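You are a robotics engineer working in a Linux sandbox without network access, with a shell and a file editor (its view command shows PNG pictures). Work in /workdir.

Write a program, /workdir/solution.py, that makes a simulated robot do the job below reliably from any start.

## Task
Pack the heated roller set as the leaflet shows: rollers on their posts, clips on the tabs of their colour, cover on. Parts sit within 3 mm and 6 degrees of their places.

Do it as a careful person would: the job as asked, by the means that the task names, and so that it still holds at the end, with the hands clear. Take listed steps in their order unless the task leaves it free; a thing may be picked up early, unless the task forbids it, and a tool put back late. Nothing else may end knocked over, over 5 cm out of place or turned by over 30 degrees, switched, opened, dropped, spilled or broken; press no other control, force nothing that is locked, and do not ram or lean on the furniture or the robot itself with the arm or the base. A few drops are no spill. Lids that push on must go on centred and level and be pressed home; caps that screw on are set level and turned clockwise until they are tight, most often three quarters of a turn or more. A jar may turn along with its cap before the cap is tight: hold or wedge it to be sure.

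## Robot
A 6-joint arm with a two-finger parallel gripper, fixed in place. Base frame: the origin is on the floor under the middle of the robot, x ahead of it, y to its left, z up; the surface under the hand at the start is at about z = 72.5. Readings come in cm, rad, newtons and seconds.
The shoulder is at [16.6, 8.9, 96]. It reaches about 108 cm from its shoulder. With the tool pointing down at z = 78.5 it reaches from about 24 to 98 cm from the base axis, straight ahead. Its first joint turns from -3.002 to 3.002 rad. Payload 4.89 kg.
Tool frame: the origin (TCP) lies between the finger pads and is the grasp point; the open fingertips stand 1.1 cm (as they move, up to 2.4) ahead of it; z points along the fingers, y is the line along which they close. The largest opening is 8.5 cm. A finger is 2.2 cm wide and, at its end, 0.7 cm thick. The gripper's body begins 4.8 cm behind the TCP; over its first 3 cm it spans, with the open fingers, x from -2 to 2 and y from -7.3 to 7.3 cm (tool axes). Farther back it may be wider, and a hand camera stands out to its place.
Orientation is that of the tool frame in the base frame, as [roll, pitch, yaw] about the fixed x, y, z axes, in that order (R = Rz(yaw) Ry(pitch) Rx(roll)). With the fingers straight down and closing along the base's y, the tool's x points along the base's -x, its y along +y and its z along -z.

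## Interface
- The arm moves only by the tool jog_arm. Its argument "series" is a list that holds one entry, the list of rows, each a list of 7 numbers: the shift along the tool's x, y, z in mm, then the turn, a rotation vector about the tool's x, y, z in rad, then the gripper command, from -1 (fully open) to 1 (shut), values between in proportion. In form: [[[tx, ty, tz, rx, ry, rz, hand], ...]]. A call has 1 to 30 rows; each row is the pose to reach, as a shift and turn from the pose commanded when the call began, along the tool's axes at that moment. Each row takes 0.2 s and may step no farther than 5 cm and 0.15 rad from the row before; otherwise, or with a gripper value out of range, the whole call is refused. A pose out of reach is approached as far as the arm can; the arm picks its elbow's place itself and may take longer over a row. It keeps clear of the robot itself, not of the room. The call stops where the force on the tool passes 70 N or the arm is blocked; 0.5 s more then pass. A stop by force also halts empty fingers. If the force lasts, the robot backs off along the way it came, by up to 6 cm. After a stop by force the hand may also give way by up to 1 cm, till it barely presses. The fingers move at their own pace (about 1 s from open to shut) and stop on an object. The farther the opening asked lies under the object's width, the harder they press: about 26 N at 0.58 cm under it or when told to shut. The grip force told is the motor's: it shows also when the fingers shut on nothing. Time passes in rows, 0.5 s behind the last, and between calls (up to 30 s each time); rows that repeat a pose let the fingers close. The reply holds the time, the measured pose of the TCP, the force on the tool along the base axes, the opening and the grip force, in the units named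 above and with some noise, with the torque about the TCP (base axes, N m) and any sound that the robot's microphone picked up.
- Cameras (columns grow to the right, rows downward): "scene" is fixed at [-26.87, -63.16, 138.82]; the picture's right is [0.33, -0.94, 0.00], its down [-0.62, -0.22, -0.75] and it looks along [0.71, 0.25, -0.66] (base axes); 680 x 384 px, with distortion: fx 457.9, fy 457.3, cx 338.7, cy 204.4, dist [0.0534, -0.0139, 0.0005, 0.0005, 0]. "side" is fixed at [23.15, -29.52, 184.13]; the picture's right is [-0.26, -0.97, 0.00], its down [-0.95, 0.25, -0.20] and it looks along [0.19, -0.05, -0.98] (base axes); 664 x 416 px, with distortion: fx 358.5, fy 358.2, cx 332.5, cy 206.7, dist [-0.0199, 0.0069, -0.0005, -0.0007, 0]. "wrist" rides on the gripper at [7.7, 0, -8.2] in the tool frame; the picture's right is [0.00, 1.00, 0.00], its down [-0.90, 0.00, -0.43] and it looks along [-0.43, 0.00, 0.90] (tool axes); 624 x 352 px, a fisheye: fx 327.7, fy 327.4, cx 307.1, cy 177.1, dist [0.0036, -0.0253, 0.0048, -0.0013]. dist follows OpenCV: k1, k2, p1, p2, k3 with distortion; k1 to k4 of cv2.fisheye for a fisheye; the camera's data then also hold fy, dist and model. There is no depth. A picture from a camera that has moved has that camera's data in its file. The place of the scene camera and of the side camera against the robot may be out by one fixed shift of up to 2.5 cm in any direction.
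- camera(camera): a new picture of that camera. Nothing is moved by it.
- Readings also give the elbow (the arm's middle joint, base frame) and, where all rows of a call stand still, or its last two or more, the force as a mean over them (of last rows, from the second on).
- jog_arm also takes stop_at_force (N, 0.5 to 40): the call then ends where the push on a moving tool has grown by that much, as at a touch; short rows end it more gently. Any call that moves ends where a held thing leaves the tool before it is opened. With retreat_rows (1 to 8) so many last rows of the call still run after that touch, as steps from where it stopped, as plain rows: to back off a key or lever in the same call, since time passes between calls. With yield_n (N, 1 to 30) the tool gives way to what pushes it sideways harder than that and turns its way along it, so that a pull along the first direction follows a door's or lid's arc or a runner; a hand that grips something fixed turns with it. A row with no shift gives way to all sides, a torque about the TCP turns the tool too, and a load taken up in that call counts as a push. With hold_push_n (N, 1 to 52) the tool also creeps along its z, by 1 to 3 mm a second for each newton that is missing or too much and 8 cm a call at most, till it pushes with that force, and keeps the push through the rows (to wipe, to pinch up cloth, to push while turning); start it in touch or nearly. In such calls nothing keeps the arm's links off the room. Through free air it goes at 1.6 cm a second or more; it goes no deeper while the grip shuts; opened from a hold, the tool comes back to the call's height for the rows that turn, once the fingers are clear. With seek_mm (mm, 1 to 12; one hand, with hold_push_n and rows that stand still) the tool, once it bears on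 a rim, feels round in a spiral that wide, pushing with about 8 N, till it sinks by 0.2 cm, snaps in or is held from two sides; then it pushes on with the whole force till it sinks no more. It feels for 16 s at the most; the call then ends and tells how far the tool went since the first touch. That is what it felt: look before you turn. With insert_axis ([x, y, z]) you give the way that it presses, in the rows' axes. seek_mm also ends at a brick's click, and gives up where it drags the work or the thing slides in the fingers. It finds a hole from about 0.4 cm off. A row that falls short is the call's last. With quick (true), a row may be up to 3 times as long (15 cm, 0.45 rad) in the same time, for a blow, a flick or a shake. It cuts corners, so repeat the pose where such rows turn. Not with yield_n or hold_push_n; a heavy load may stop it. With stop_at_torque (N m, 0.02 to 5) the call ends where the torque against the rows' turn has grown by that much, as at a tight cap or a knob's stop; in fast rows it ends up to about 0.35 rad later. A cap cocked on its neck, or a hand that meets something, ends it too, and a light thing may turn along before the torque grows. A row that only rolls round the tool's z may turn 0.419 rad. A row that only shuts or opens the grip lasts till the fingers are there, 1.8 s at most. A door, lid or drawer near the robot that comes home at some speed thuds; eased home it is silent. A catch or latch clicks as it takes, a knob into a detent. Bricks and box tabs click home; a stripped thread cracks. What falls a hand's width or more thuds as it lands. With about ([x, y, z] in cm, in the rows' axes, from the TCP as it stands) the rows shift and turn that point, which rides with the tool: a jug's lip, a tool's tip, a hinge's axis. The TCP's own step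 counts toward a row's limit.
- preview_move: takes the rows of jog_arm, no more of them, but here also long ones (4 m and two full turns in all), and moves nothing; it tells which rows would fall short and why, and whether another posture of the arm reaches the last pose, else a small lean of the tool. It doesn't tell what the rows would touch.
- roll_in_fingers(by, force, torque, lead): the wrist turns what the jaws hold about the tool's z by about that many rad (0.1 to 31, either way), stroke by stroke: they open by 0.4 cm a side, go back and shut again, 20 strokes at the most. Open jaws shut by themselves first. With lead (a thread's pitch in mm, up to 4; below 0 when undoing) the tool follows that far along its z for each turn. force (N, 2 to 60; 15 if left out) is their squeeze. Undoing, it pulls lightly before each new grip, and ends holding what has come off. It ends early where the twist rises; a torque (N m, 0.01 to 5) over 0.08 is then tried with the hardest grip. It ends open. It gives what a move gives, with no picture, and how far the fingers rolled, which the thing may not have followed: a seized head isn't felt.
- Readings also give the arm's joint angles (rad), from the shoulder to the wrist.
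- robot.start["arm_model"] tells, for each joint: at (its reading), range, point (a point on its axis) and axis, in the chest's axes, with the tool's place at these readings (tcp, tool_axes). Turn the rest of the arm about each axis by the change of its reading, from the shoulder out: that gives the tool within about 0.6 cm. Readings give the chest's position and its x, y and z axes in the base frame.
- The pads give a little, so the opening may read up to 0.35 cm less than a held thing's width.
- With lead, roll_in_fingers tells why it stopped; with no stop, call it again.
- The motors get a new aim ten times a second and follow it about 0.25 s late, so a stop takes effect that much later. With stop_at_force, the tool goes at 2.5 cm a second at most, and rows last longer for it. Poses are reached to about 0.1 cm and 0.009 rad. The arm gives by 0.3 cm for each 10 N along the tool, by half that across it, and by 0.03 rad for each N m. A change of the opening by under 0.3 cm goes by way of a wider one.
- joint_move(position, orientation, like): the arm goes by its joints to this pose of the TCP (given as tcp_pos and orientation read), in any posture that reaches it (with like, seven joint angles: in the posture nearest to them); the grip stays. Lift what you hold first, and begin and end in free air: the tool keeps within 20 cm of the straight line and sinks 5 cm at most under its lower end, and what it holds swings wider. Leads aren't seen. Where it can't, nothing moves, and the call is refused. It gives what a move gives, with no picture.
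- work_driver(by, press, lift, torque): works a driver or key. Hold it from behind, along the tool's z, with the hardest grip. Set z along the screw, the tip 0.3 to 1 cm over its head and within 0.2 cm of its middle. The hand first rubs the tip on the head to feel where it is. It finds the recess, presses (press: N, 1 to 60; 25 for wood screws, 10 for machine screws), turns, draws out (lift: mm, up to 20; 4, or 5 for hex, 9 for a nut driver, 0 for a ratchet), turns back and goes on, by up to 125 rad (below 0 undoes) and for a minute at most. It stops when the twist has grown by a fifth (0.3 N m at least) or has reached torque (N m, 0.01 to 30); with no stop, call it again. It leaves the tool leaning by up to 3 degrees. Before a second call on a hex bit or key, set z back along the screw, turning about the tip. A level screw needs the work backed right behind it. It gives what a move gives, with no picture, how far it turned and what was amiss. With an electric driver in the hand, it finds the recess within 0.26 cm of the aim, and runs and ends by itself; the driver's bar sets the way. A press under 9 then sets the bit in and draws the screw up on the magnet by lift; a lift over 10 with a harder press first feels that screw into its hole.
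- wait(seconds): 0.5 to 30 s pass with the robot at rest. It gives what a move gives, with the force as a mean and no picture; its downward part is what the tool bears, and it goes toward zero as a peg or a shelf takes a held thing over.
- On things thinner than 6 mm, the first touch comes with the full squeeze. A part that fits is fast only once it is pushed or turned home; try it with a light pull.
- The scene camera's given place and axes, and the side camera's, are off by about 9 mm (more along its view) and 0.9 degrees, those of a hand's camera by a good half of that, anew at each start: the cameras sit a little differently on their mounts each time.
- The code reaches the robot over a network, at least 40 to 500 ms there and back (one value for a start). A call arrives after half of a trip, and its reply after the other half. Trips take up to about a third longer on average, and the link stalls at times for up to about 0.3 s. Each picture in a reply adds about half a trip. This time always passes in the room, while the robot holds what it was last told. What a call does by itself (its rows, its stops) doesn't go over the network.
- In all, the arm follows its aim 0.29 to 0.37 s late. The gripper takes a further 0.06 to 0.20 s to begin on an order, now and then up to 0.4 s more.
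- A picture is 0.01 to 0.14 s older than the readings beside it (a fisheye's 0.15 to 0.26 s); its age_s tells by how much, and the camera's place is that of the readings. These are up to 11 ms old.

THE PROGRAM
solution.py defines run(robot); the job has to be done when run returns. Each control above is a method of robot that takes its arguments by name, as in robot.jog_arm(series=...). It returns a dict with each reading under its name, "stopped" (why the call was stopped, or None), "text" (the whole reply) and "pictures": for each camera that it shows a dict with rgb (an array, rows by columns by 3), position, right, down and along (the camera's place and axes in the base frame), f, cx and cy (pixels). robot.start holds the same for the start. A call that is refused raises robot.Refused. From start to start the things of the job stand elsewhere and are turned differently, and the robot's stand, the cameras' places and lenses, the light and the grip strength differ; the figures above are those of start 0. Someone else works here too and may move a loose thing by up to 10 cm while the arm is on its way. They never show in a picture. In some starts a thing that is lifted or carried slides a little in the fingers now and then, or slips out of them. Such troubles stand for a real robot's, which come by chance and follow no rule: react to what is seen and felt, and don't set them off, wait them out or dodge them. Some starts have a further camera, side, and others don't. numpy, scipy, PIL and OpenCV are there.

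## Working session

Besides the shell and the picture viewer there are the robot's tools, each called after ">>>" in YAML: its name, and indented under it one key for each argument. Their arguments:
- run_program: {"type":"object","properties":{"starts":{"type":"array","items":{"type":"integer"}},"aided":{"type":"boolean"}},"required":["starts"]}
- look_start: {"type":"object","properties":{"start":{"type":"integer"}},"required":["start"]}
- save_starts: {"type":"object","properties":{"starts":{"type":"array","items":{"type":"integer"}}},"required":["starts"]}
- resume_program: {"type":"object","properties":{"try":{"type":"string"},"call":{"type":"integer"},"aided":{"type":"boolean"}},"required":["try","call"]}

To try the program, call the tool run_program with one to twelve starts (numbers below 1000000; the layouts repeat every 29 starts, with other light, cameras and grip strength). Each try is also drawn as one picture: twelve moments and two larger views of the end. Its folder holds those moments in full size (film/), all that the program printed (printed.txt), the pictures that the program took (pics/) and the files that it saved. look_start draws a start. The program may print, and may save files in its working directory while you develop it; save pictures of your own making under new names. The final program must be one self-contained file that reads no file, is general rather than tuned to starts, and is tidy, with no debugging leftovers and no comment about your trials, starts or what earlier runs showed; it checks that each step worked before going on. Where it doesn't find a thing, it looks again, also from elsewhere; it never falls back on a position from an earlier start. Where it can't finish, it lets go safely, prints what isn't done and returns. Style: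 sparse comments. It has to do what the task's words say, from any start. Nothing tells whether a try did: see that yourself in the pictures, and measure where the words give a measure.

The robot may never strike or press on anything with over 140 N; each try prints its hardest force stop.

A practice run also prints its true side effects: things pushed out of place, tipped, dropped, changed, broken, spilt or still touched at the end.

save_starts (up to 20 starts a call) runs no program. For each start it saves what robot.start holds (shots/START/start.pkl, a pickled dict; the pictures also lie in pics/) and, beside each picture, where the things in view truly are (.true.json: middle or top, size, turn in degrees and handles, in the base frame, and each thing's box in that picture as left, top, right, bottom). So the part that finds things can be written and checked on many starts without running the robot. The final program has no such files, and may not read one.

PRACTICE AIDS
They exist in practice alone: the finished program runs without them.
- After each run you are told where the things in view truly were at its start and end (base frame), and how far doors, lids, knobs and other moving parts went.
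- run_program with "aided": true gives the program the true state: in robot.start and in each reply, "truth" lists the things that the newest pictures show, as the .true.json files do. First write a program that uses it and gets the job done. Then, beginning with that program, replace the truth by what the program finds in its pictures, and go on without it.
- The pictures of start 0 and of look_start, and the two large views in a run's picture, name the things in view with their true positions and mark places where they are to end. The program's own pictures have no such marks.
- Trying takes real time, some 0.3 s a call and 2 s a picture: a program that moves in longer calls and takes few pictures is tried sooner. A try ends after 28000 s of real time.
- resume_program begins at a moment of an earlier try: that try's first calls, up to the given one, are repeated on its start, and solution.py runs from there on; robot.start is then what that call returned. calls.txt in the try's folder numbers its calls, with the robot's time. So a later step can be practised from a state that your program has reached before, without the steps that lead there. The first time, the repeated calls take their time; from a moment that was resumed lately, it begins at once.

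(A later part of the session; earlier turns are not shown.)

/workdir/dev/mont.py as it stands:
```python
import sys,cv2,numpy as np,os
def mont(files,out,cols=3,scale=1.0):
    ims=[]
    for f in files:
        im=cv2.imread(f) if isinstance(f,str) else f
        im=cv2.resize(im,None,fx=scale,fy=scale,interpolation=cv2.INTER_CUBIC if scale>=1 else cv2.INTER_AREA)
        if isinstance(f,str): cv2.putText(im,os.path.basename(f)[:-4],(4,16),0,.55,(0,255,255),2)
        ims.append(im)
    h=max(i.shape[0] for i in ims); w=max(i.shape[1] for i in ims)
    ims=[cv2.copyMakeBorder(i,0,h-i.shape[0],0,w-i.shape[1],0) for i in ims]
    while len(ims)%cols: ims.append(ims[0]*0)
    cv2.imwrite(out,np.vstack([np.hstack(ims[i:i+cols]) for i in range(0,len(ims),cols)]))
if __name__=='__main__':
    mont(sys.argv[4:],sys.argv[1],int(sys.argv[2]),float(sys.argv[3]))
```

```bash
cd /workdir/runs; d=$(ls -d *_start0 | tail -1); echo $d; cut -c1-200 $d/log.txt | head -150
```

```text
007_start0
 13   26 settle True [ 6.76  0.23 -7.78] [ 55.5  -34.29  72.28] -135.05 0.77
 20   67 settle True [ 6.91  0.29 -8.05] [ 55.49 -34.28  72.6 ] -135.0 0.77
 22   93 examine a purple clip 1.015 [ 46.42 -20.7   72.6 ] [0. 0. 1.]
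 22   93 grasp a purple clip 0.0 [ 46.42 -20.7   76.1 ] [ 0.  0. -1.] 3.2
 25  101 closed 1.78 [ 0.   -0.03  0.04]
 25  101 place a purple clip False 2.3 [ 19.49 -70.28  76.14] [ 0. -0. -1.]
 27  107 grip a purple clip 0.983 [ 0.21  0.   -0.33] [0.  1.2 0. ]
 28  112   stopped: stopped in row 18: the force on the tool changed by as much as was asked; the commanded pose now lies on the row's line, as far along as the tool got []
 28  112 lower -0.0 [-0.05  0.02] stopped in row 18: the force on the tool changed by as much as was asked; the commanded pose now lies on the row's line, as far along as the tool got [-0.8, -0.6, 1.4
 33  121 examine a pink clip 1.003 [53.23 -8.15 72.6 ] [0. 0. 1.]
 33  121 grasp a pink clip 0.1 [53.23 -8.15 76.1 ] [ 0.  0. -1.] 3.2
 36  129 closed 1.81 [ 0.13 -0.07 -0.05]
 36  129 place a pink clip False 2.8 [67.59 -1.36 76.05] [ 0.01 -0.   -1.  ]
 38  132 grip a pink clip 0.99 [-0.07  0.   -0.09] [-0.   -0.46  0.  ]
 39  137   stopped: stopped in row 18: the force on the tool changed by as much as was asked; the commanded pose now lies on the row's line, as far along as the tool got []
 39  137 lower -0.0 [ 0.19 -0.15] stopped in row 18: the force on the tool changed by as much as was asked; the commanded pose now lies on the row's line, as far along as the tool got [-0.1, -0.2, 0.4
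 44  144 examine a pink clip 1.005 [61.81 -9.14 72.6 ] [0. 0. 1.]
 44  144 grasp a pink clip 0.1 [61.81 -9.14 76.1 ] [ 0.  0. -1.] 3.2
 47  152 closed 1.79 [ 0.17 -0.04 -0.01]
 47  152 place a pink clip False 2.8 [ 58.62 -10.39  76.09] [ 0. -0. -1.]
 49  155 grip a pink clip 0.989 [ 0.07 -0.   -0.11] [-0.    0.72  0.  ]
 50  160   stopped: stopped in row 18: the force on the tool changed by as much as was asked; the commanded pose now lies on the row's line, as far along as the tool got []
 50  160 lower -0.0 [ 0.1  -0.15] stopped in row 18: the force on the tool changed by as much as was asked; the commanded pose now lies on the row's line, as far along as the tool got [0.2, -0.5, 0.8]
 55  168 examine a teal clip 1.019 [74.42  6.71 72.6 ] [0. 0. 1.]
 55  168 grasp a teal clip 0.4 [74.42  6.71 76.1 ] [ 0.  0. -1.] 3.2
 58  176 closed 1.81 [0.04 0.3  0.  ]
 58  176 place a teal clip False 3.9 [ 10.51 -64.31  76.1 ] [-0.  0. -1.]
 60  183 grip a teal clip 0.964 [ 0.2  0.  -0.2] [ 0.    1.69 -0.  ]
 61  188   stopped: stopped in row 18: the force on the tool changed by as much as was asked; the commanded pose now lies on the row's line, as far along as the tool got []
 61  188 lower -0.16 [-0.28  0.18] stopped in row 18: the force on the tool changed by as much as was asked; the commanded pose now lies on the row's line, as far along as the tool got [0.3, -0.1, -0.
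 66  199 examine a purple clip 1.012 [76.45 10.05 72.6 ] [0. 0. 1.]
 66  199 grasp a purple clip 0.0 [76.45 10.05 76.1 ] [ 0.  0. -1.] 3.2
 71  213 examine a teal clip 1.018 [ 38.9  -46.78  72.6 ] [0. 0. 1.]
 71  213 grasp a teal clip 0.3 [ 38.9  -46.78  76.1 ] [ 0.  0. -1.] 3.2
 74  221 closed 1.79 [-0.17  0.04  0.07]
 74  221 place a teal clip False 2.0 [ 28.33 -70.22  76.16] [ 0. -0. -1.]
 76  225 grip a teal clip 0.981 [ 0.16 -0.   -0.32] [-0.    1.45  0.  ]
 77  230   stopped: stopped in row 18: the force on the tool changed by as much as was asked; the commanded pose now lies on the row's line, as far along as the tool got []
 77  230 lower 0.01 [-0.41 -0.01] stopped in row 18: the force on the tool changed by as much as was asked; the commanded pose now lies on the row's line, as far along as the tool got [0.2, -0.8, 0.7]
 82  236 examine a teal clip 1.017 [ 28.06 -70.28  72.6 ] [0. 0. 1.]
 82  236 grasp a teal clip 0.1 [ 28.06 -70.28  76.1 ] [ 0.  0. -1.] 3.2
 85  244 closed 1.79 [-0.02  0.02  0.  ]
 85  244 place a teal clip False 0.9 [ 28.47 -70.27  76.1 ] [-0.  0. -1.]
 87  247 grip a teal clip 0.985 [-0.16  0.   -0.25] [ 0.   -0.92  0.  ]
 88  252   stopped: stopped in row 18: the force on the tool changed by as much as was asked; the commanded pose now lies on the row's line, as far along as the tool got []
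 88  252 lower 0.02 [ 0.03 -0.03] stopped in row 18: the force on the tool changed by as much as was asked; the commanded pose now lies on the row's line, as far along as the tool got [-0.6, -0.7, 0.1
 93  260 examine a teal clip 1.015 [ 10.21 -64.09  72.6 ] [0. 0. 1.]
 93  260 grasp a teal clip 0.0 [ 10.21 -64.09  76.1 ] [ 0.  0. -1.] 3.2
 96  267 closed 1.84 [0.09 0.01 0.  ]
 96  267 place a teal clip False 0.0 [ 10.53 -64.35  76.1 ] [-0.  0. -1.]
 98  270 grip a teal clip 0.976 [-0.25  0.   -0.37] [-0.   -0.76 -0.  ]
 99  275   stopped: stopped in row 18: the force on the tool changed by as much as was asked; the commanded pose now lies on the row's line, as far along as the tool got []
 99  275 lower -0.0 [ 0.06 -0.05] stopped in row 18: the force on the tool changed by as much as was asked; the commanded pose now lies on the row's line, as far along as the tool got [0.4, -0.2, 1.0]
104  282 examine a purple clip 1.012 [ 19.44 -70.29  72.6 ] [0. 0. 1.]
104  282 grasp a purple clip 0.0 [ 19.44 -70.29  76.1 ] [ 0.  0. -1.] 3.2
107  290 closed 0.0 [ 0.03 -0.07 -0.07]
111  300 examine a purple clip 1.013 [76.45 10.   72.6 ] [0. 0. 1.]
111  300 grasp a purple clip 0.0 [76.45 10.   76.1 ] [ 0.  0. -1.] 3.2
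116  312 examine a pink clip 1.005 [ 58.61 -10.43  72.6 ] [0. 0. 1.]
116  312 grasp a pink clip 0.1 [ 58.61 -10.43  76.1 ] [ 0.  0. -1.] 3.2
119  320 closed 1.79 [-0.2   0.02  0.18]
119  320 place a pink clip False 2.6 [ 58.34 -10.15  76.28] [-0.  0. -1.]
121  322 grip a pink clip 0.989 [ 0.1  -0.   -0.23] [ 0.   0.9 -0. ]
122  328   stopped: stopped in row 18: the force on the tool changed by as much as was asked; the commanded pose now lies on the row's line, as far along as the tool got []
122  328 lower 0.03 [-0.16  0.1 ] stopped in row 18: the force on the tool changed by as much as was asked; the commanded pose now lies on the row's line, as far along as the tool got [0.6, -0.5, 0.6]
127  334 examine a pink clip 1.008 [67.68 -1.43 72.6 ] [0. 0. 1.]
127  334 grasp a pink clip 0.1 [67.68 -1.43 76.1 ] [ 0.  0. -1.] 3.2
130  343 closed 1.82 [-0.15  0.07 -0.  ]
130  343 place a pink clip False 2.2 [67.37 -1.18 76.09] [ 0. -0. -1.]
132  345 grip a pink clip 0.99 [ 0.06  0.   -0.12] [ 0.    0.76 -0.  ]
133  350   stopped: stopped in row 18: the force on the tool changed by as much as was asked; the commanded pose now lies on the row's line, as far along as the tool got []
133  350 lower 0.04 [-0.16  0.05] stopped in row 18: the force on the tool changed by as much as was asked; the commanded pose now lies on the row's line, as far along as the tool got [0.1, 0.4, 0.8]
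138  357 examine a pink clip 1.008 [ 58.32 -10.18  72.6 ] [0. 0. 1.]
138  357 grasp a pink clip 0.1 [ 58.32 -10.18  76.1 ] [ 0.  0. -1.] 3.2
141  365 closed 1.79 [-0.13  0.08 -0.05]
141  365 place a pink clip False 2.6 [ 58.39 -10.19  76.04] [ 0. -0. -1.]
143  367 grip a pink clip 0.99 [ 0.06 -0.   -0.12] [ 0.    0.92 -0.  ]
144  372   stopped: stopped in row 18: the force on the tool changed by as much as was asked; the commanded pose now lies on the row's line, as far along as the tool got []
144  372 lower 0.01 [-0.12  0.01] stopped in row 18: the force on the tool changed by as much as was asked; the commanded pose now lies on the row's line, as far along as the tool got [0.4, -0.2, 0.4]
149  379 examine a pink clip 1.008 [67.3  -1.21 72.6 ] [0. 0. 1.]
149  379 grasp a pink clip 0.1 [67.3  -1.21 76.1 ] [ 0.  0. -1.] 3.2
152  387 closed 1.81 [-0.09  0.05  0.11]
152  387 place a pink clip False 2.2 [67.42 -1.22 76.21] [-0.  0. -1.]
154  389 grip a pink clip 0.99 [ 0.07  0.   -0.17] [0.   1.03 0.  ]
155  395   stopped: stopped in row 18: the force on the tool changed by as much as was asked; the commanded pose now lies on the row's line, as far along as the tool got []
155  395 lower 0.02 [-0.11 -0.  ] stopped in row 18: the force on the tool changed by as much as was asked; the commanded pose now lies on the row's line, as far along as the tool got [0.0, -0.4, -0.1
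160  403 examine a purple clip 1.015 [76.47 10.03 72.6 ] [0. 0. 1.]
160  403 grasp a purple clip 0.0 [76.47 10.03 76.1 ] [ 0.  0. -1.] 3.2
163  410 closed 1.79 [-0.14 -0.07  0.14]
163  410 place a purple clip False 2.8 [76.35  7.72 76.23] [ 0.01  0.   -1.  ]
165  413 grip a purple clip 0.986 [ 0.12  0.   -0.25] [-0.    1.37  0.  ]
166  419   stopped: stopped in row 18: the force on the tool changed by as much as was asked; the commanded pose now lies on the row's line, as far along as the tool got []
166  419 lower 0.0 [-0.12  0.01] stopped in row 18: the force on the tool changed by as much as was asked; the commanded pose now lies on the row's line, as far along as the tool got [-0.9, -0.8, 0.2]
172  431 search ['a purple clip'] [ 19.44 -70.29  72.6 ]
176  442 examine a teal clip 1.015 [ 10.56 -64.32  72.6 ] [0. 0. 1.]
176  442 grasp a teal clip 0.0 [ 10.56 -64.32  76.1 ] [ 0.  0. -1.] 3.2
181  453 examine a teal clip 1.018 [ 28.5 -70.3  72.6] [0. 0. 1.]
181  453 grasp a teal clip 0.1 [ 28.5 -70.3  76.1] [ 0.  0. -1.] 3.2
186  464 examine a teal clip 1.018 [ 28.49 -70.31  72.6 ] [0. 0. 1.]
186  464 grasp a teal clip 0.1 [ 28.49 -70.31  76.1 ] [ 0.  0. -1.] 3.2
191  475 examine a teal clip 1.016 [ 10.54 -64.3   72.6 ] [0. 0. 1.]
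191  475 grasp a teal clip 0.0 [ 10.54 -64.3   76.1 ] [ 0.  0. -1.] 3.2
196  486 examine a purple clip 1.012 [ 18.42 -79.27  72.6 ] [0. 0. 1.]
196  486 grasp a purple clip 0.0 [ 18.42 -79.27  76.1 ] [ 0.  0. -1.] 3.2
201  500 examine a pink clip 1.008 [ 58.41 -10.26  72.6 ] [0. 0. 1.]
201  500 grasp a pink clip 0.1 [ 58.41 -10.26  76.1 ] [ 0.  0. -1.] 3.2
204  508 closed 1.8 [-0.09  0.01 -0.2 ]
204  508 place a pink clip False 2.6 [ 58.42 -10.22  75.9 ] [-0.  0. -1.]
206  510 grip a pink clip 0.989 [ 0.08  0.   -0.17] [ 0.    0.74 -0.  ]
207  516   stopped: stopped in row 18: the force on the tool changed by as much as was asked; the commanded pose now lies on the row's line, as far along as the tool got []
207  516 lower 0.02 [-0.09 -0.02] stopped in row 18: the force on the tool changed by as much as was asked; the commanded pose now lies on the row's line, as far along as the tool got [-0.8, 0.4, 0.1]
212  523 examine a pink clip 1.007 [67.37 -1.25 72.6 ] [0. 0. 1.]
212  523 grasp a pink clip 0.1 [67.37 -1.25 76.1 ] [ 0.  0. -1.] 3.2
215  530 closed 1.79 [-0.12  0.1   0.01]
215  530 place a pink clip False 2.2 [67.4  -1.2  76.11] [-0.  0. -1.]
217  533 grip a pink clip 0.99 [ 0.07 -0.   -0.15] [0.   1.32 0.  ]
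218  538   stopped: stopped in row 18: the force on the tool changed by as much as was asked; the commanded pose now lies on the row's line, as far along as the tool got []
218  538 lower 0.02 [-0.07 -0.06] stopped in row 18: the force on the tool changed by as much as was asked; the commanded pose now lies on the row's line, as far along as the tool got [0.4, -0.9, -0.3
223  545 examine a purple clip 1.016 [76.38  7.74 72.6 ] [0. 0. 1.]
223  545 grasp a purple clip 0.1 [76.38  7.74 76.1 ] [ 0.  0. -1.] 3.2
226  553 closed 1.8 [-0.07  0.   -0.02]
226  553 place a purple clip False 2.7 [76.42  7.75 76.08] [ 0. -0. -1.]
228  556 grip a purple clip 0.985 [ 0.14  0.   -0.24] [-0.    0.77 -0.  ]
229  561   stopped: stopped in row 18: the force on the tool changed by as much as was asked; the commanded pose now lies on the row's line, as far along as the tool got []
229  561 lower 0.03 [-0.1  -0.05] stopped in row 18: the force on the tool changed by as much as was asked; the commanded pose now lies on the row's line, as far along as the tool got [0.3, 0.2, 1.2]
234  567 examine a purple clip 1.012 [76.4   7.69 72.6 ] [0. 0. 1.]
234  567 grasp a purple clip 0.0 [76.4   7.69 76.1 ] [ 0.  0. -1.] 3.2
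237  575 closed 1.79 [-0.06  0.05 -0.01]
237  575 place a purple clip False 2.7 [76.44  7.74 76.09] [ 0. -0. -1.]
239  577 grip a purple clip 0.986 [ 0.15  0.   -0.24] [-0.    1.32 -0.  ]
240  582   stopped: stopped in row 18: the force on the tool changed by as much as was asked; the commanded pose now lies on the row's line, as far along as the tool got []
240  582 lower 0.02 [-0.06 -0.05] stopped in row 18: the force on the tool changed by as much as was asked; the commanded pose now lies on the row's line, as far along as the tool got [-0.1, 0.3, 0.6]
245  590 examine a pink clip 1.009 [ 58.37 -10.28  72.6 ] [0. 0. 1.]
245  590 grasp a pink clip 0.1 [ 58.37 -10.28  76.1 ] [ 0.  0. -1.] 3.2
248  598 closed 1.8 [ 0.05  0.06 -0.16]
248  598 place a pink clip False 2.6 [ 58.53 -10.31  75.94] [ 0. -0. -1.]
250  601 grip a pink clip 0.989 [ 0.04 -0.   -0.07] [ 0.    0.79 -0.  ]
251  606   stopped: stopped in row 18: the force on the tool changed by as much as was asked; the commanded pose now lies on the row's line, as far along as the tool got []
251  606 lower -0.0 [-0.02 -0.06] stopped in row 18: the force on the tool changed by as much as was asked; the commanded pose now lies on the row's line, as far along as the tool got [-0.4, 0.7, 0.7]
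256  613 examine a pink clip 1.009 [67.44 -1.32 72.6 ] [0. 0. 1.]
256  613 grasp a pink clip 0.1 [67.44 -1.32 76.1 ] [ 0.  0. -1.] 3.2
259  620 closed 1.78 [-0.06  0.07 -0.01]
259  620 place a pink clip False 2.2 [67.44 -1.24 76.09] [ 0. -0. -1.]
261  623 grip a pink clip 0.99 [-0.04 -0.   -0.12] [-0.   -0.88  0.  ]
262  628   stopped: stopped in row 18: the force on the tool changed by as much as was asked; the commanded pose now lies on the row's line, as far along as the tool got []
262  628 lower 0.01 [-0.04 -0.08] stopped in row 18: the force on the tool changed by as much as was asked; the commanded pose now lies on the row's line, as far along as the tool got [-0.2, -0.5, 1.5
267  639 examine a teal clip 1.016 [ 10.53 -64.32  72.6 ] [0. 0. 1.]
267  639 grasp a teal clip 0.0 [ 10.53 -64.32  76.1 ] [ 0.  0. -1.] 3.2
270  647 closed 1.78 [ 0.17  0.02 -0.29]
270  647 place a teal clip False 0.0 [ 10.57 -64.42  75.8 ] [-0.  0. -1.]
```

```bash
cd /workdir; ls; wc -l src/*.py dev/*.py; cat dev/build.sh; cat dev/shim.py; cat dev/lib.py
```

```text
dev
pics
runs
shots
solution.py
src
start0
view
   146 src/a_core.py
   146 src/b_view.py
   108 src/c_base.py
   175 src/d_things.py
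   248 src/e_bench.py
   126 src/f_arm.py
   150 src/g_plan.py
   313 src/h_job.py
    69 dev/ba1.py
    24 dev/col.py
    26 dev/geo.py
    24 dev/kin.py
    41 dev/lib.py
    14 dev/mont.py
    26 dev/mv.py
    27 dev/mv2.py
    78 dev/shape.py
    29 dev/shape2.py
    28 dev/shim.py
    12 dev/t1.py
    18 dev/t2.py
    23 dev/t3.py
    19 dev/t4.py
    22 dev/t5.py
    50 dev/t6.py
    13 dev/t7.py
    12 dev/x_survey.py
  1967 total
cd /workdir; cat src/*.py $1 dev/shim.py > solution.py; python -m pyflakes solution.py 2>/dev/null; python -c "import ast;ast.parse(open('solution.py').read())"


import pickle as _pk, time as _tm
class _Logged:
    def __init__(s, robot):
        s._r = robot; s.n = 0; s.t = 0; s.start = robot.start; s.Refused = robot.Refused; s._f = open('calls.pkl', 'wb')
        _pk.dump(('start', {}, s._slim(robot.start)), s._f)
    def _slim(s, r):
        r = dict(r)
        if r.get('pictures'):
            r['pictures'] = {k: {**p, 'rgb': cv2.imencode('.png', p['rgb'])[1]} for k, p in r['pictures'].items()}
        return r
    def __getattr__(s, name):
        def call(**kw):
            r = getattr(s._r, name)(**kw)
            s.n += 1; s.t = r.get('time_s', s.t)
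            if r.get('stopped') or 'thud' in r.get('text', ''): log('  stopped:', r.get('stopped'), [l for l in r['text'].split('\n') if 'sound' in l or 'thud' in l])
            _pk.dump((name, kw, s._slim(r)), s._f); s._f.flush()
            return r
        return call
np.set_printoptions(precision=2, suppress=True, linewidth=200)
_R = [None]
def log(*a):
    with open('log.txt', 'a') as f: print('%3d %4.0f' % (_R[0].n, _R[0].t), *a, file=f)
_run = run
def run(robot):
    _R[0] = _Logged(robot)
    _run(_R[0])
import glob,pickle,sys,time,os
os.environ['OPENBLAS_NUM_THREADS']='1'
sys.path.insert(0,'/workdir/dev')
from mont import mont
for _f in sorted(glob.glob('/workdir/src/*.py')): exec(compile(open(_f).read(),_f,'exec'))
np.set_printoptions(precision=2,suppress=True,linewidth=170)
def start(s): return pickle.load(open(f'/workdir/shots/{s}/start.pkl','rb'))
def tool_of(r): return pose(r['tcp_pos'],Rotation.from_euler('xyz',r['orientation']).as_matrix())
def cam_of(p): return pose(p['position'],Rotation.from_matrix(np.array([p['right'],p['down'],p['along']]).T).as_matrix())
def draw(im,view,P,col=(0,255,255),k=1):
    for u in view.project(P).reshape(-1,2):
        if np.all(abs(u)<3000): cv2.circle(im,tuple(np.round((u*k+(k-1)/2)*8).astype(int)),6,col,-1,cv2.LINE_AA,3)
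def rect(h,z,n=30):
    t=np.linspace(-1,1,n); o=np.ones(n)
    return np.vstack([np.c_[a*h[0],b*h[1],o*z] for a,b in ((t,o),(t,-o),(o,t),(-o,t))])
def calls(d):
    out=[]; f=open(f'{d}/calls.pkl','rb')
    while True:
        try: n,kw,r=pickle.load(f)
        except (EOFError,pickle.UnpicklingError): break
        for p in (r.get('pictures') or {}).values(): p['rgb']=cv2.imdecode(p['rgb'],1)
        out.append((n,kw,r))
    return out
def shots_of(C):
    last=C[0][2]; out=[]
    for n,kw,r in C[1:]:
        if 'tcp_pos' in r: last=r
        if n=='camera' and 'wrist' in r['pictures']: out.append((r['pictures']['wrist'],tool_of(last),last['gripper_width']))
    return out
import json
COL={'large':'purple','medium':'pink','small':'teal'}
def truth(s): return json.load(open(f'/workdir/shots/{s%29}/pics/000_side.true.json'))['things']
def overlay(view,bench,k=1):
    im=cv2.resize(view.rgb[...,::-1],None,fx=k,fy=k,interpolation=cv2.INTER_CUBIC)
    for t in bench.standing():
        for P in ([apply(t.T,p) for p in PIECES[t.kind]] if t.kind!='roller' else [t.solids()[0].corners()])+([t.solids()[0].corners()] if t.kind=='cover' else []):
            if ((P-view.p)@view.R[:,2]).min()>1:
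                h=cv2.convexHull(np.round((view.project(P)*k+(k-1)/2)*8).astype('i4')); cv2.polylines(im,[h],True,(0,0,255) if t.lost else (0,255,255),1,cv2.LINE_AA,3)
    draw(im,view,apply(bench.base,rect(DECK_HALF,DECK)),(0,255,0),k)
    return im
def log(*a): print(*a)
```

```bash
cd /workdir; cat src/a_core.py src/b_view.py src/c_base.py
```

```text
"""Packs the heated roller set: clips, then large, medium and small rollers, then the cover.

Lengths are in cm, angles in rad, poses are 4 x 4 matrices in the robot's base frame.
"""
import collections
import functools
import itertools

import cv2
import numpy as np
from scipy.ndimage import gaussian_filter1d, map_coordinates
from scipy.spatial.distance import cdist
from scipy.spatial.transform import Rotation

DEG = np.pi / 180
UP = np.array([0.0, 0.0, 1.0])
TABLE_GUESS = 72.5

COLOURS = ("purple", "pink", "teal")
ROLLER_LENGTH = 6.0
ROLLER_RADIUS = {"purple": 1.8, "pink": 1.45, "teal": 1.15}
DISC_RADIUS = {"purple": 0.97, "pink": 0.78, "teal": 0.59}
RIM = 0.46
CLIP_HALF, CLIP_HEIGHT = 0.9, 3.4
KNOB_HALF, KNOB_LEVEL = np.array([2.94, 0.78, 1.07]), 8.71
COVER_HALF, COVER_HEIGHT = np.array([13.3, 9.3]), 7.7
LEAFLET_HALF, LEAFLET_HEIGHT, LEAFLET_DEPTH, LEAFLET_SLOPE = 21.4, 27.5, 19.5, 60 * DEG

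# The base's own frame: origin on the table under its middle, x toward the tabs.
BODY_HALF, LEDGE = np.array([13.5, 9.5]), 3.0
DECK_HALF, DECK, DECK_ROUND = np.array([12.825, 8.825]), 3.8, 0.28
POST_X, POST_TOP = (-10.2, -4.6, 1.0, 6.6), 8.3
POST_Y = {"purple": 5.6, "pink": -0.16, "teal": -5.52}
POST_RADIUS = {"purple": 1.04, "pink": 0.78, "teal": 0.5}
TAB_X, TAB_TOP = 10.81, 6.15
TAB_Y = {"purple": (7.2, 4.32), "pink": (1.44, -1.44), "teal": (-4.32, -7.2)}


# ---------------------------------------------------------------- geometry

def pose(p=(0, 0, 0), R=None):
    T = np.eye(4)
    T[:3, 3] = p
    if R is not None:
        T[:3, :3] = R
    return T


def turn(vector):
    return Rotation.from_rotvec(vector).as_matrix()


def rotvec(R):
    return Rotation.from_matrix(R[:3, :3]).as_rotvec()


def yawed(angle):
    c, s = np.cos(angle), np.sin(angle)
    return np.array([[c, -s, 0], [s, c, 0], [0, 0, 1]])


def inverse(T):
    return pose(-T[:3, 3] @ T[:3, :3], T[:3, :3].T)


def apply(T, points):
    return np.asarray(points, float) @ T[:3, :3].T + T[:3, 3]


def shifted(T, shift):
    return pose(T[:3, 3] + shift, T[:3, :3])


def unit(v):
    return v / np.maximum(np.linalg.norm(v, axis=-1, keepdims=True), 1e-9)


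def wrap(angle):
    return (angle + np.pi) % (2 * np.pi) - np.pi


def bearing(v):
    return np.arctan2(v[1], v[0])


def apart(A, B):
    return np.linalg.norm(A[:2, 3] - B[:2, 3])


def tool_axes(heading, lean=0.0):
    """Fingers down, the camera looking toward the heading; lean tips the fingers that way."""
    return yawed(heading) @ turn([0, -lean, 0]) @ np.diag([-1.0, 1.0, -1.0])


def box(xs, ys, zs):
    return np.array(list(itertools.product(xs, ys, zs)), float)


def ring(count):
    angles = np.linspace(0, 2 * np.pi, count, endpoint=False)
    return np.c_[np.cos(angles), np.sin(angles), np.zeros(count)]


def cylinder(radius, low, high):
    return np.vstack([ring(20) * radius + UP * z for z in (low, high)])


def ramp(x, zero, one):
    return np.clip((x - zero) / (one - zero), 0, 1)


def minimise(misses, x, scale=np.inf, rounds=8, nudge=1e-3):
    """Least squares in which misses well over scale count for little."""
    def cost(r):
        return (r * r).sum() if scale == np.inf else np.log1p((r / scale) ** 2).sum()

    x = np.array(x, float)
    r = misses(x)
    for _ in range(rounds):
        J = np.array([misses(x + step) - r for step in np.eye(len(x)) * nudge]).T / nudge
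        weighted = J.T / (1 + (r / scale) ** 2)
        step = np.linalg.solve(weighted @ J + 1e-6 * np.eye(len(x)), -weighted @ r)
        for shrink in (1, 0.4, 0.1):
            trial = misses(x + shrink * step)
            if cost(trial) < cost(r):
                x, r = x + shrink * step, trial
                break
        else:
            break
        if abs(step).max() < 2e-3:
            break
    return x, r


def fingertip(opening):
    """How far the fingertips stand ahead of the TCP."""
    return np.interp(opening, (0, 2, 4.25, 6.5, 8.5), (2.4, 2.4, 2.15, 1.75, 1.1))


def finger_boxes(opening, closed=None):
    tip, y = fingertip(closed or opening), opening / 2
    return [((-x, x), (side * near, side * far), (tip - back, tip - front))
            for side in (1, -1)
            for x, near, far, front, back in ((1.1, y, y + 0.7, 0, 3.8), (0.65, y, y + 1.4, 0.6, 4.1),
                                              (1.8, y, y + 3.0, 4.1, 5.5),
                                              (1.8, y / 2, y / 2 + 5.3, 5.5, 9.0))]


# ---------------------------------------------------------------- pictures

def tints(rgb):
    """Per pixel: magenta against green, and blue against red."""
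    r, g, b = np.log(cv2.GaussianBlur(rgb.astype(np.float32), (0, 0), 0.6) + 6).transpose(2, 0, 1)
    return r + b - 2 * g, b - r


def table_tint(rgb):
    """The tint of the blue-grey table top, against which all colours are judged."""
    magenta, blue = tints(rgb)
    light = rgb[..., 1]
    plain = (light > 60) & (light < 235)
    plain &= blue > np.percentile(blue[plain], 55)
    samples = np.c_[magenta[plain], blue[plain]]
    centre = np.median(samples, axis=0)
    everything = np.c_[magenta.ravel(), blue.ravel()]
    for _ in range(5):
        centre = everything[np.linalg.norm(everything - centre, axis=1) < 0.07].mean(axis=0)
    return centre


class View:
    """One picture of the wrist camera, with what each pixel looks like."""

    def __init__(self, picture, tool, opening, mount, tint):
        self.tool, self.opening = tool, opening
        self.focal = np.array([picture["f"], picture.get("fy", picture["f"])], float)
        self.middle = np.array([picture["cx"], picture["cy"]], float)
        self.dist = np.array(picture["dist"], float)
        self.remount(mount)
        self.rgb = picture["rgb"]
        self.size = np.array(self.rgb.shape[1::-1])
        magenta, blue = tints(self.rgb)
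        magenta, blue = magenta - np.float32(tint[0]), blue - np.float32(tint[1])
        green = self.rgb[..., 1].astype(np.float32)
        self.open = 1 - self.paint([apply(tool, box(*b)) for b in finger_boxes(opening)], 3)
        bare = (np.hypot(magenta, blue) < 0.09) & (green > 45) & (self.open > 0)
        level = np.median(green[bare]) if bare.sum() > 2000 else np.percentile(green, 75)
        self.light = green / np.float32(level)
        self.table = (bare & (self.light > 0.55)).astype(np.float32)
        self.dark = ramp(self.light, 0.75, 0.55)
        self.pale = 1 - self.dark
        self.white = ramp(self.light, 0.65, 0.85) * ramp(blue, -0.08, -0.16) * ramp(abs(magenta), 0.28, 0.16)
        weight = np.maximum(magenta, 0.01) ** 3
        hue = cv2.GaussianBlur(blue * weight, (0, 0), 1.5) / cv2.GaussianBlur(weight, (0, 0), 1.5)
        purple = ramp(hue, -0.22, -0.16)
        self.colour = {"purple": ramp(magenta, 0.1, 0.5) * purple,
                       "pink": ramp(magenta, 0.08, 0.36) * (1 - purple),
                       "teal": ramp(-magenta, 0.1, 0.5)}

    def remount(self, mount):
        T = self.tool @ mount
        self.R, self.p = T[:3, :3], T[:3, 3]

    def project(self, points):
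        q = (np.asarray(points, float) - self.p) @ self.R
        r = np.maximum(np.hypot(q[..., 0], q[..., 1]), 1e-9)
        angle = np.arctan2(r, q[..., 2])
        bent = angle * np.polyval([*self.dist[::-1], 1], np.minimum(angle, 1.2) ** 2)
        return q[..., :2] * (bent / r)[..., None] * self.focal + self.middle

    def rays(self, pixels):
        n = (np.asarray(pixels, float) - self.middle) / self.focal
        bent = np.maximum(np.linalg.norm(n, axis=-1, keepdims=True), 1e-9)
        angle = bent
        for _ in range(5):
            angle = bent / np.polyval([*self.dist[::-1], 1], angle ** 2)
        return np.concatenate([n / bent * np.sin(angle), np.cos(angle)], axis=-1) @ self.R.T

    def on_level(self, pixels, z):
        rays = self.rays(pixels)
        return self.p + rays * (z - self.p[2]) / np.minimum(rays[..., 2:], -1e-3)

    def sample(self, image, points):
        pixels = self.project(points)
        return map_coordinates(image, [pixels[..., 1], pixels[..., 0]], order=1)

    def sees(self, points):
        return self.sample(self.open, np.atleast_2d(points)) > 0.99

    def paint(self, solids, grow=0):
        """A mask of what these convex solids cover."""
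        mask = np.zeros(self.size[::-1], np.uint8)
        for corners in solids:
            if ((corners - self.p) @ self.R[:, 2]).min() > 0:
                outline = cv2.convexHull(np.round(self.project(corners) * 8).astype(np.int32))
                cv2.fillConvexPoly(mask, outline, 1, shift=3)
        if grow:
            mask = cv2.dilate(mask, cv2.getStructuringElement(cv2.MORPH_ELLIPSE, (2 * grow + 1,) * 2))
        return mask.astype(np.float32)

    def edges(self, points, across, span):
        """Where the light rises most along each direction: offsets, their contrast, and if in view."""
        steps = np.linspace(-span, span, 31)
        lines = points[:, None] + across[:, None] * steps[:, None]
        light = self.sample(self.light, lines)
        rise = gaussian_filter1d(light, 1.5, axis=1, order=1, mode="nearest")
        k, i = np.clip(rise.argmax(axis=1), 1, 29), np.arange(len(points))
        before, peak, after = rise[i, k - 1], rise[i, k], rise[i, k + 1]
        fine = np.clip((before - after) / 2 / np.minimum(before - 2 * peak + after, -1e-6), -1, 1)
        contrast = light[i, np.minimum(k + 6, 30)] - light[i, np.maximum(k - 6, 0)]
        return steps[k] + fine * span / 15, contrast, self.sees(lines).all(axis=1)


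class Plan:
    """A square grid on a level, to see pictures as from straight above."""

    def __init__(self, centre, z, half, cell):
        self.cell = cell
        steps = np.arange(-half, half, cell)
        x, y = np.meshgrid(centre[0] + steps, centre[1] + steps)
        self.points = np.dstack([x, y, np.full_like(x, z)])

    def warp(self, view, *images):
        pixels = view.project(self.points).astype(np.float32)
        return [cv2.remap(np.asarray(image, np.float32), pixels, None, cv2.INTER_LINEAR) for image in images]

    def merge(self, views, *names):
        """Each cell from the nearest view that shows it."""
        nearest = np.full(self.points.shape[:2], np.inf)
        layers = np.zeros((len(names), *nearest.shape), np.float32)
        for view in views:
            shown, *warped = self.warp(view, view.open, *(getattr(view, name) for name in names))
            distance = np.where(shown > 0.99, np.linalg.norm(self.points - view.p, axis=2), np.inf)
            layers = np.where(distance < nearest, warped, layers)
            nearest = np.minimum(nearest, distance)
        return layers

    def mean(self, image, region, reach, yaw=0.0):
        """The mean of an image over region(x, y), laid at each cell with the given yaw."""
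        count = int(reach / self.cell) + 1
        x, y = np.meshgrid(*[np.arange(-count, count + 1) * self.cell] * 2)
        c, s = np.cos(yaw), np.sin(yaw)
        kernel = region(c * x + s * y, c * y - s * x).astype(np.float32)
        return cv2.filter2D(image, -1, kernel / kernel.sum(), borderType=cv2.BORDER_CONSTANT)

    def best(self, score, yaws):
        """The highest of score(yaw) over all cells and yaws: its value, point and yaw."""
        peaks = []
        for yaw in yaws:
            _, value, _, (column, row) = cv2.minMaxLoc(score(yaw))
            peaks.append((value, self.points[row, column], yaw))
        return max(peaks, key=lambda peak: peak[0])


# ---------------------------------------------------------------- the base, the table, the leaflet

def deck_edges(base, view, span):
    """Points of the dark deck's outline against the white body, with the side each belongs to."""
    eye = apply(inverse(base), view.p)
    found, normals, offsets, shown = [], [], [], 0
    for axis, side in itertools.product((0, 1), (1, -1)):
        half, length = DECK_HALF[axis], DECK_HALF[1 - axis] - 1.2
        slant = (half - side * eye[axis]) / (eye[2] - DECK)
        top = DECK_ROUND * (np.hypot(1, slant) - 1 - slant) + slant * (DECK - LEDGE)
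        normal, along = side * np.eye(3)[axis], np.eye(3)[1 - axis]
        offset = half + max(top, 0)
        points = apply(base, normal * offset + np.outer(np.arange(-length, length, 0.4), along) + UP * LEDGE)
        across = np.tile(base[:3, :3] @ normal, (len(points), 1))
        shift, contrast, seen = view.edges(points, across, span)
        points = points + across * shift[:, None]
        good = seen & (contrast > 0.3) & (view.sample(view.dark, points - 0.45 * across) > 0.7)
        shown += seen.sum()
        found.append(points[good])
        normals += [normal] * good.sum()
        offsets += [offset] * good.sum()
    return np.vstack(found), np.reshape(normals, (-1, 3)), np.array(offsets), shown


def fit_base(base, views, spans=(0.9, 0.5, 0.35)):
    """The base's pose refined on the deck's outline, and the share of the outline that agrees."""
    start, x = base, np.zeros(3)
    for span in spans:
        points, normals, offsets, shown = zip(*(deck_edges(base, view, span) for view in views))
        points, normals, offsets = np.vstack(points), np.vstack(normals), np.concatenate(offsets)

        def moved(x):
            return start @ pose((x[0], x[1], 0), yawed(x[2] / 10))

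        def misses(x):
            return np.r_[(apply(inverse(moved(x)), points) * normals).sum(axis=1) - offsets, 0.05 * x]

        x, left = minimise(misses, x, span / 6)
        base = moved(x)
    agree = abs(left[:-3]) < 0.12
    crossed = min(abs(normals[agree, :2]).sum(axis=0)) >= 8
    return base, crossed * agree.sum() / max(sum(shown), 1)


def find_base(views, near, table):
    plan = Plan(near, table + 3.4, 48, 0.4)
    dark, pale = plan.merge(views, "dark", "pale")

    def band(inner, outer):
        def region(x, y):
            out = np.maximum(abs(x) - DECK_HALF[0], abs(y) - DECK_HALF[1])
            return (out > inner) & (out < outer)
        return region

    def score(yaw):
        return plan.mean(dark - pale, band(-1.4, -0.1), 17, yaw) + plan.mean(pale - dark, band(0.1, 1.4), 17, yaw)

    value, point, yaw = plan.best(score, np.arange(0, 180, 4) * DEG)
    if value < 0.6:
        return None
    base, share = fit_base(pose((*point[:2], table), yawed(yaw)), views)
    if share < 0.3:
        return None

    def tabs_match(T):
        return sum(view.sample(view.colour[c], apply(T, box([TAB_X], TAB_Y[c], (5.0, 5.5, 6.0)))).sum()
                   for view in views for c in COLOURS)

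    return max(base, base @ pose(R=yawed(np.pi)), key=tabs_match)


def find_table(views, base):
    """The table top's outline, as a convex polygon."""
    plan = Plan(base[:3, 3], base[2, 3], 100, 1.0)
    bare = cv2.morphologyEx(plan.merge(views, "table")[0].round().astype(np.uint8), cv2.MORPH_OPEN, np.ones((2, 2)))
    around = np.linalg.norm(plan.points - base[:3, 3], axis=2) < 15
    _, labels = cv2.connectedComponents(bare | around, connectivity=4)
    cells = plan.points[(labels == labels[around][0]) & (bare > 0)]
    return cv2.boxPoints(cv2.minAreaRect(cells[:, :2].astype(np.float32)))


def inside(outline, p):
    """How far inside the outline a point lies."""
    return cv2.pointPolygonTest(outline, (float(p[0]), float(p[1])), True)


def find_leaflet(views, base, outline):
    """The leaflet's frame: origin at the middle of its foot line, y toward its back."""
    plan = Plan(base[:3, 3], base[2, 3], 60, 0.6)
    bare, white = plan.merge(views, "table", "white")
    corners = np.round((outline - plan.points[0, 0, :2]) / plan.cell).astype(np.int32)
    local = abs(apply(inverse(base), plan.points)[..., :2])
    white = white * cv2.fillConvexPoly(np.zeros_like(white), corners, 1) * (local > BODY_HALF + 1.5).any(axis=2)

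    def sheet(x, y):
        return (abs(x) < LEAFLET_HALF) & (y > 0) & (y < 3.5)

    def around(x, y):
        return (abs(x) < LEAFLET_HALF + 2.5) & (y > -2.5) & (y < 3.5) & ~sheet(x, y)

    def score(yaw):
        return plan.mean(white - bare, sheet, 25, yaw) + plan.mean(bare - white, around, 25, yaw)

    _, _, yaw = plan.best(score, np.arange(0, 360, 5) * DEG)
    value, point, yaw = plan.best(score, yaw + np.arange(-4, 5) * DEG)
    return pose(point, yawed(yaw)) if value > 0.8 else None
```

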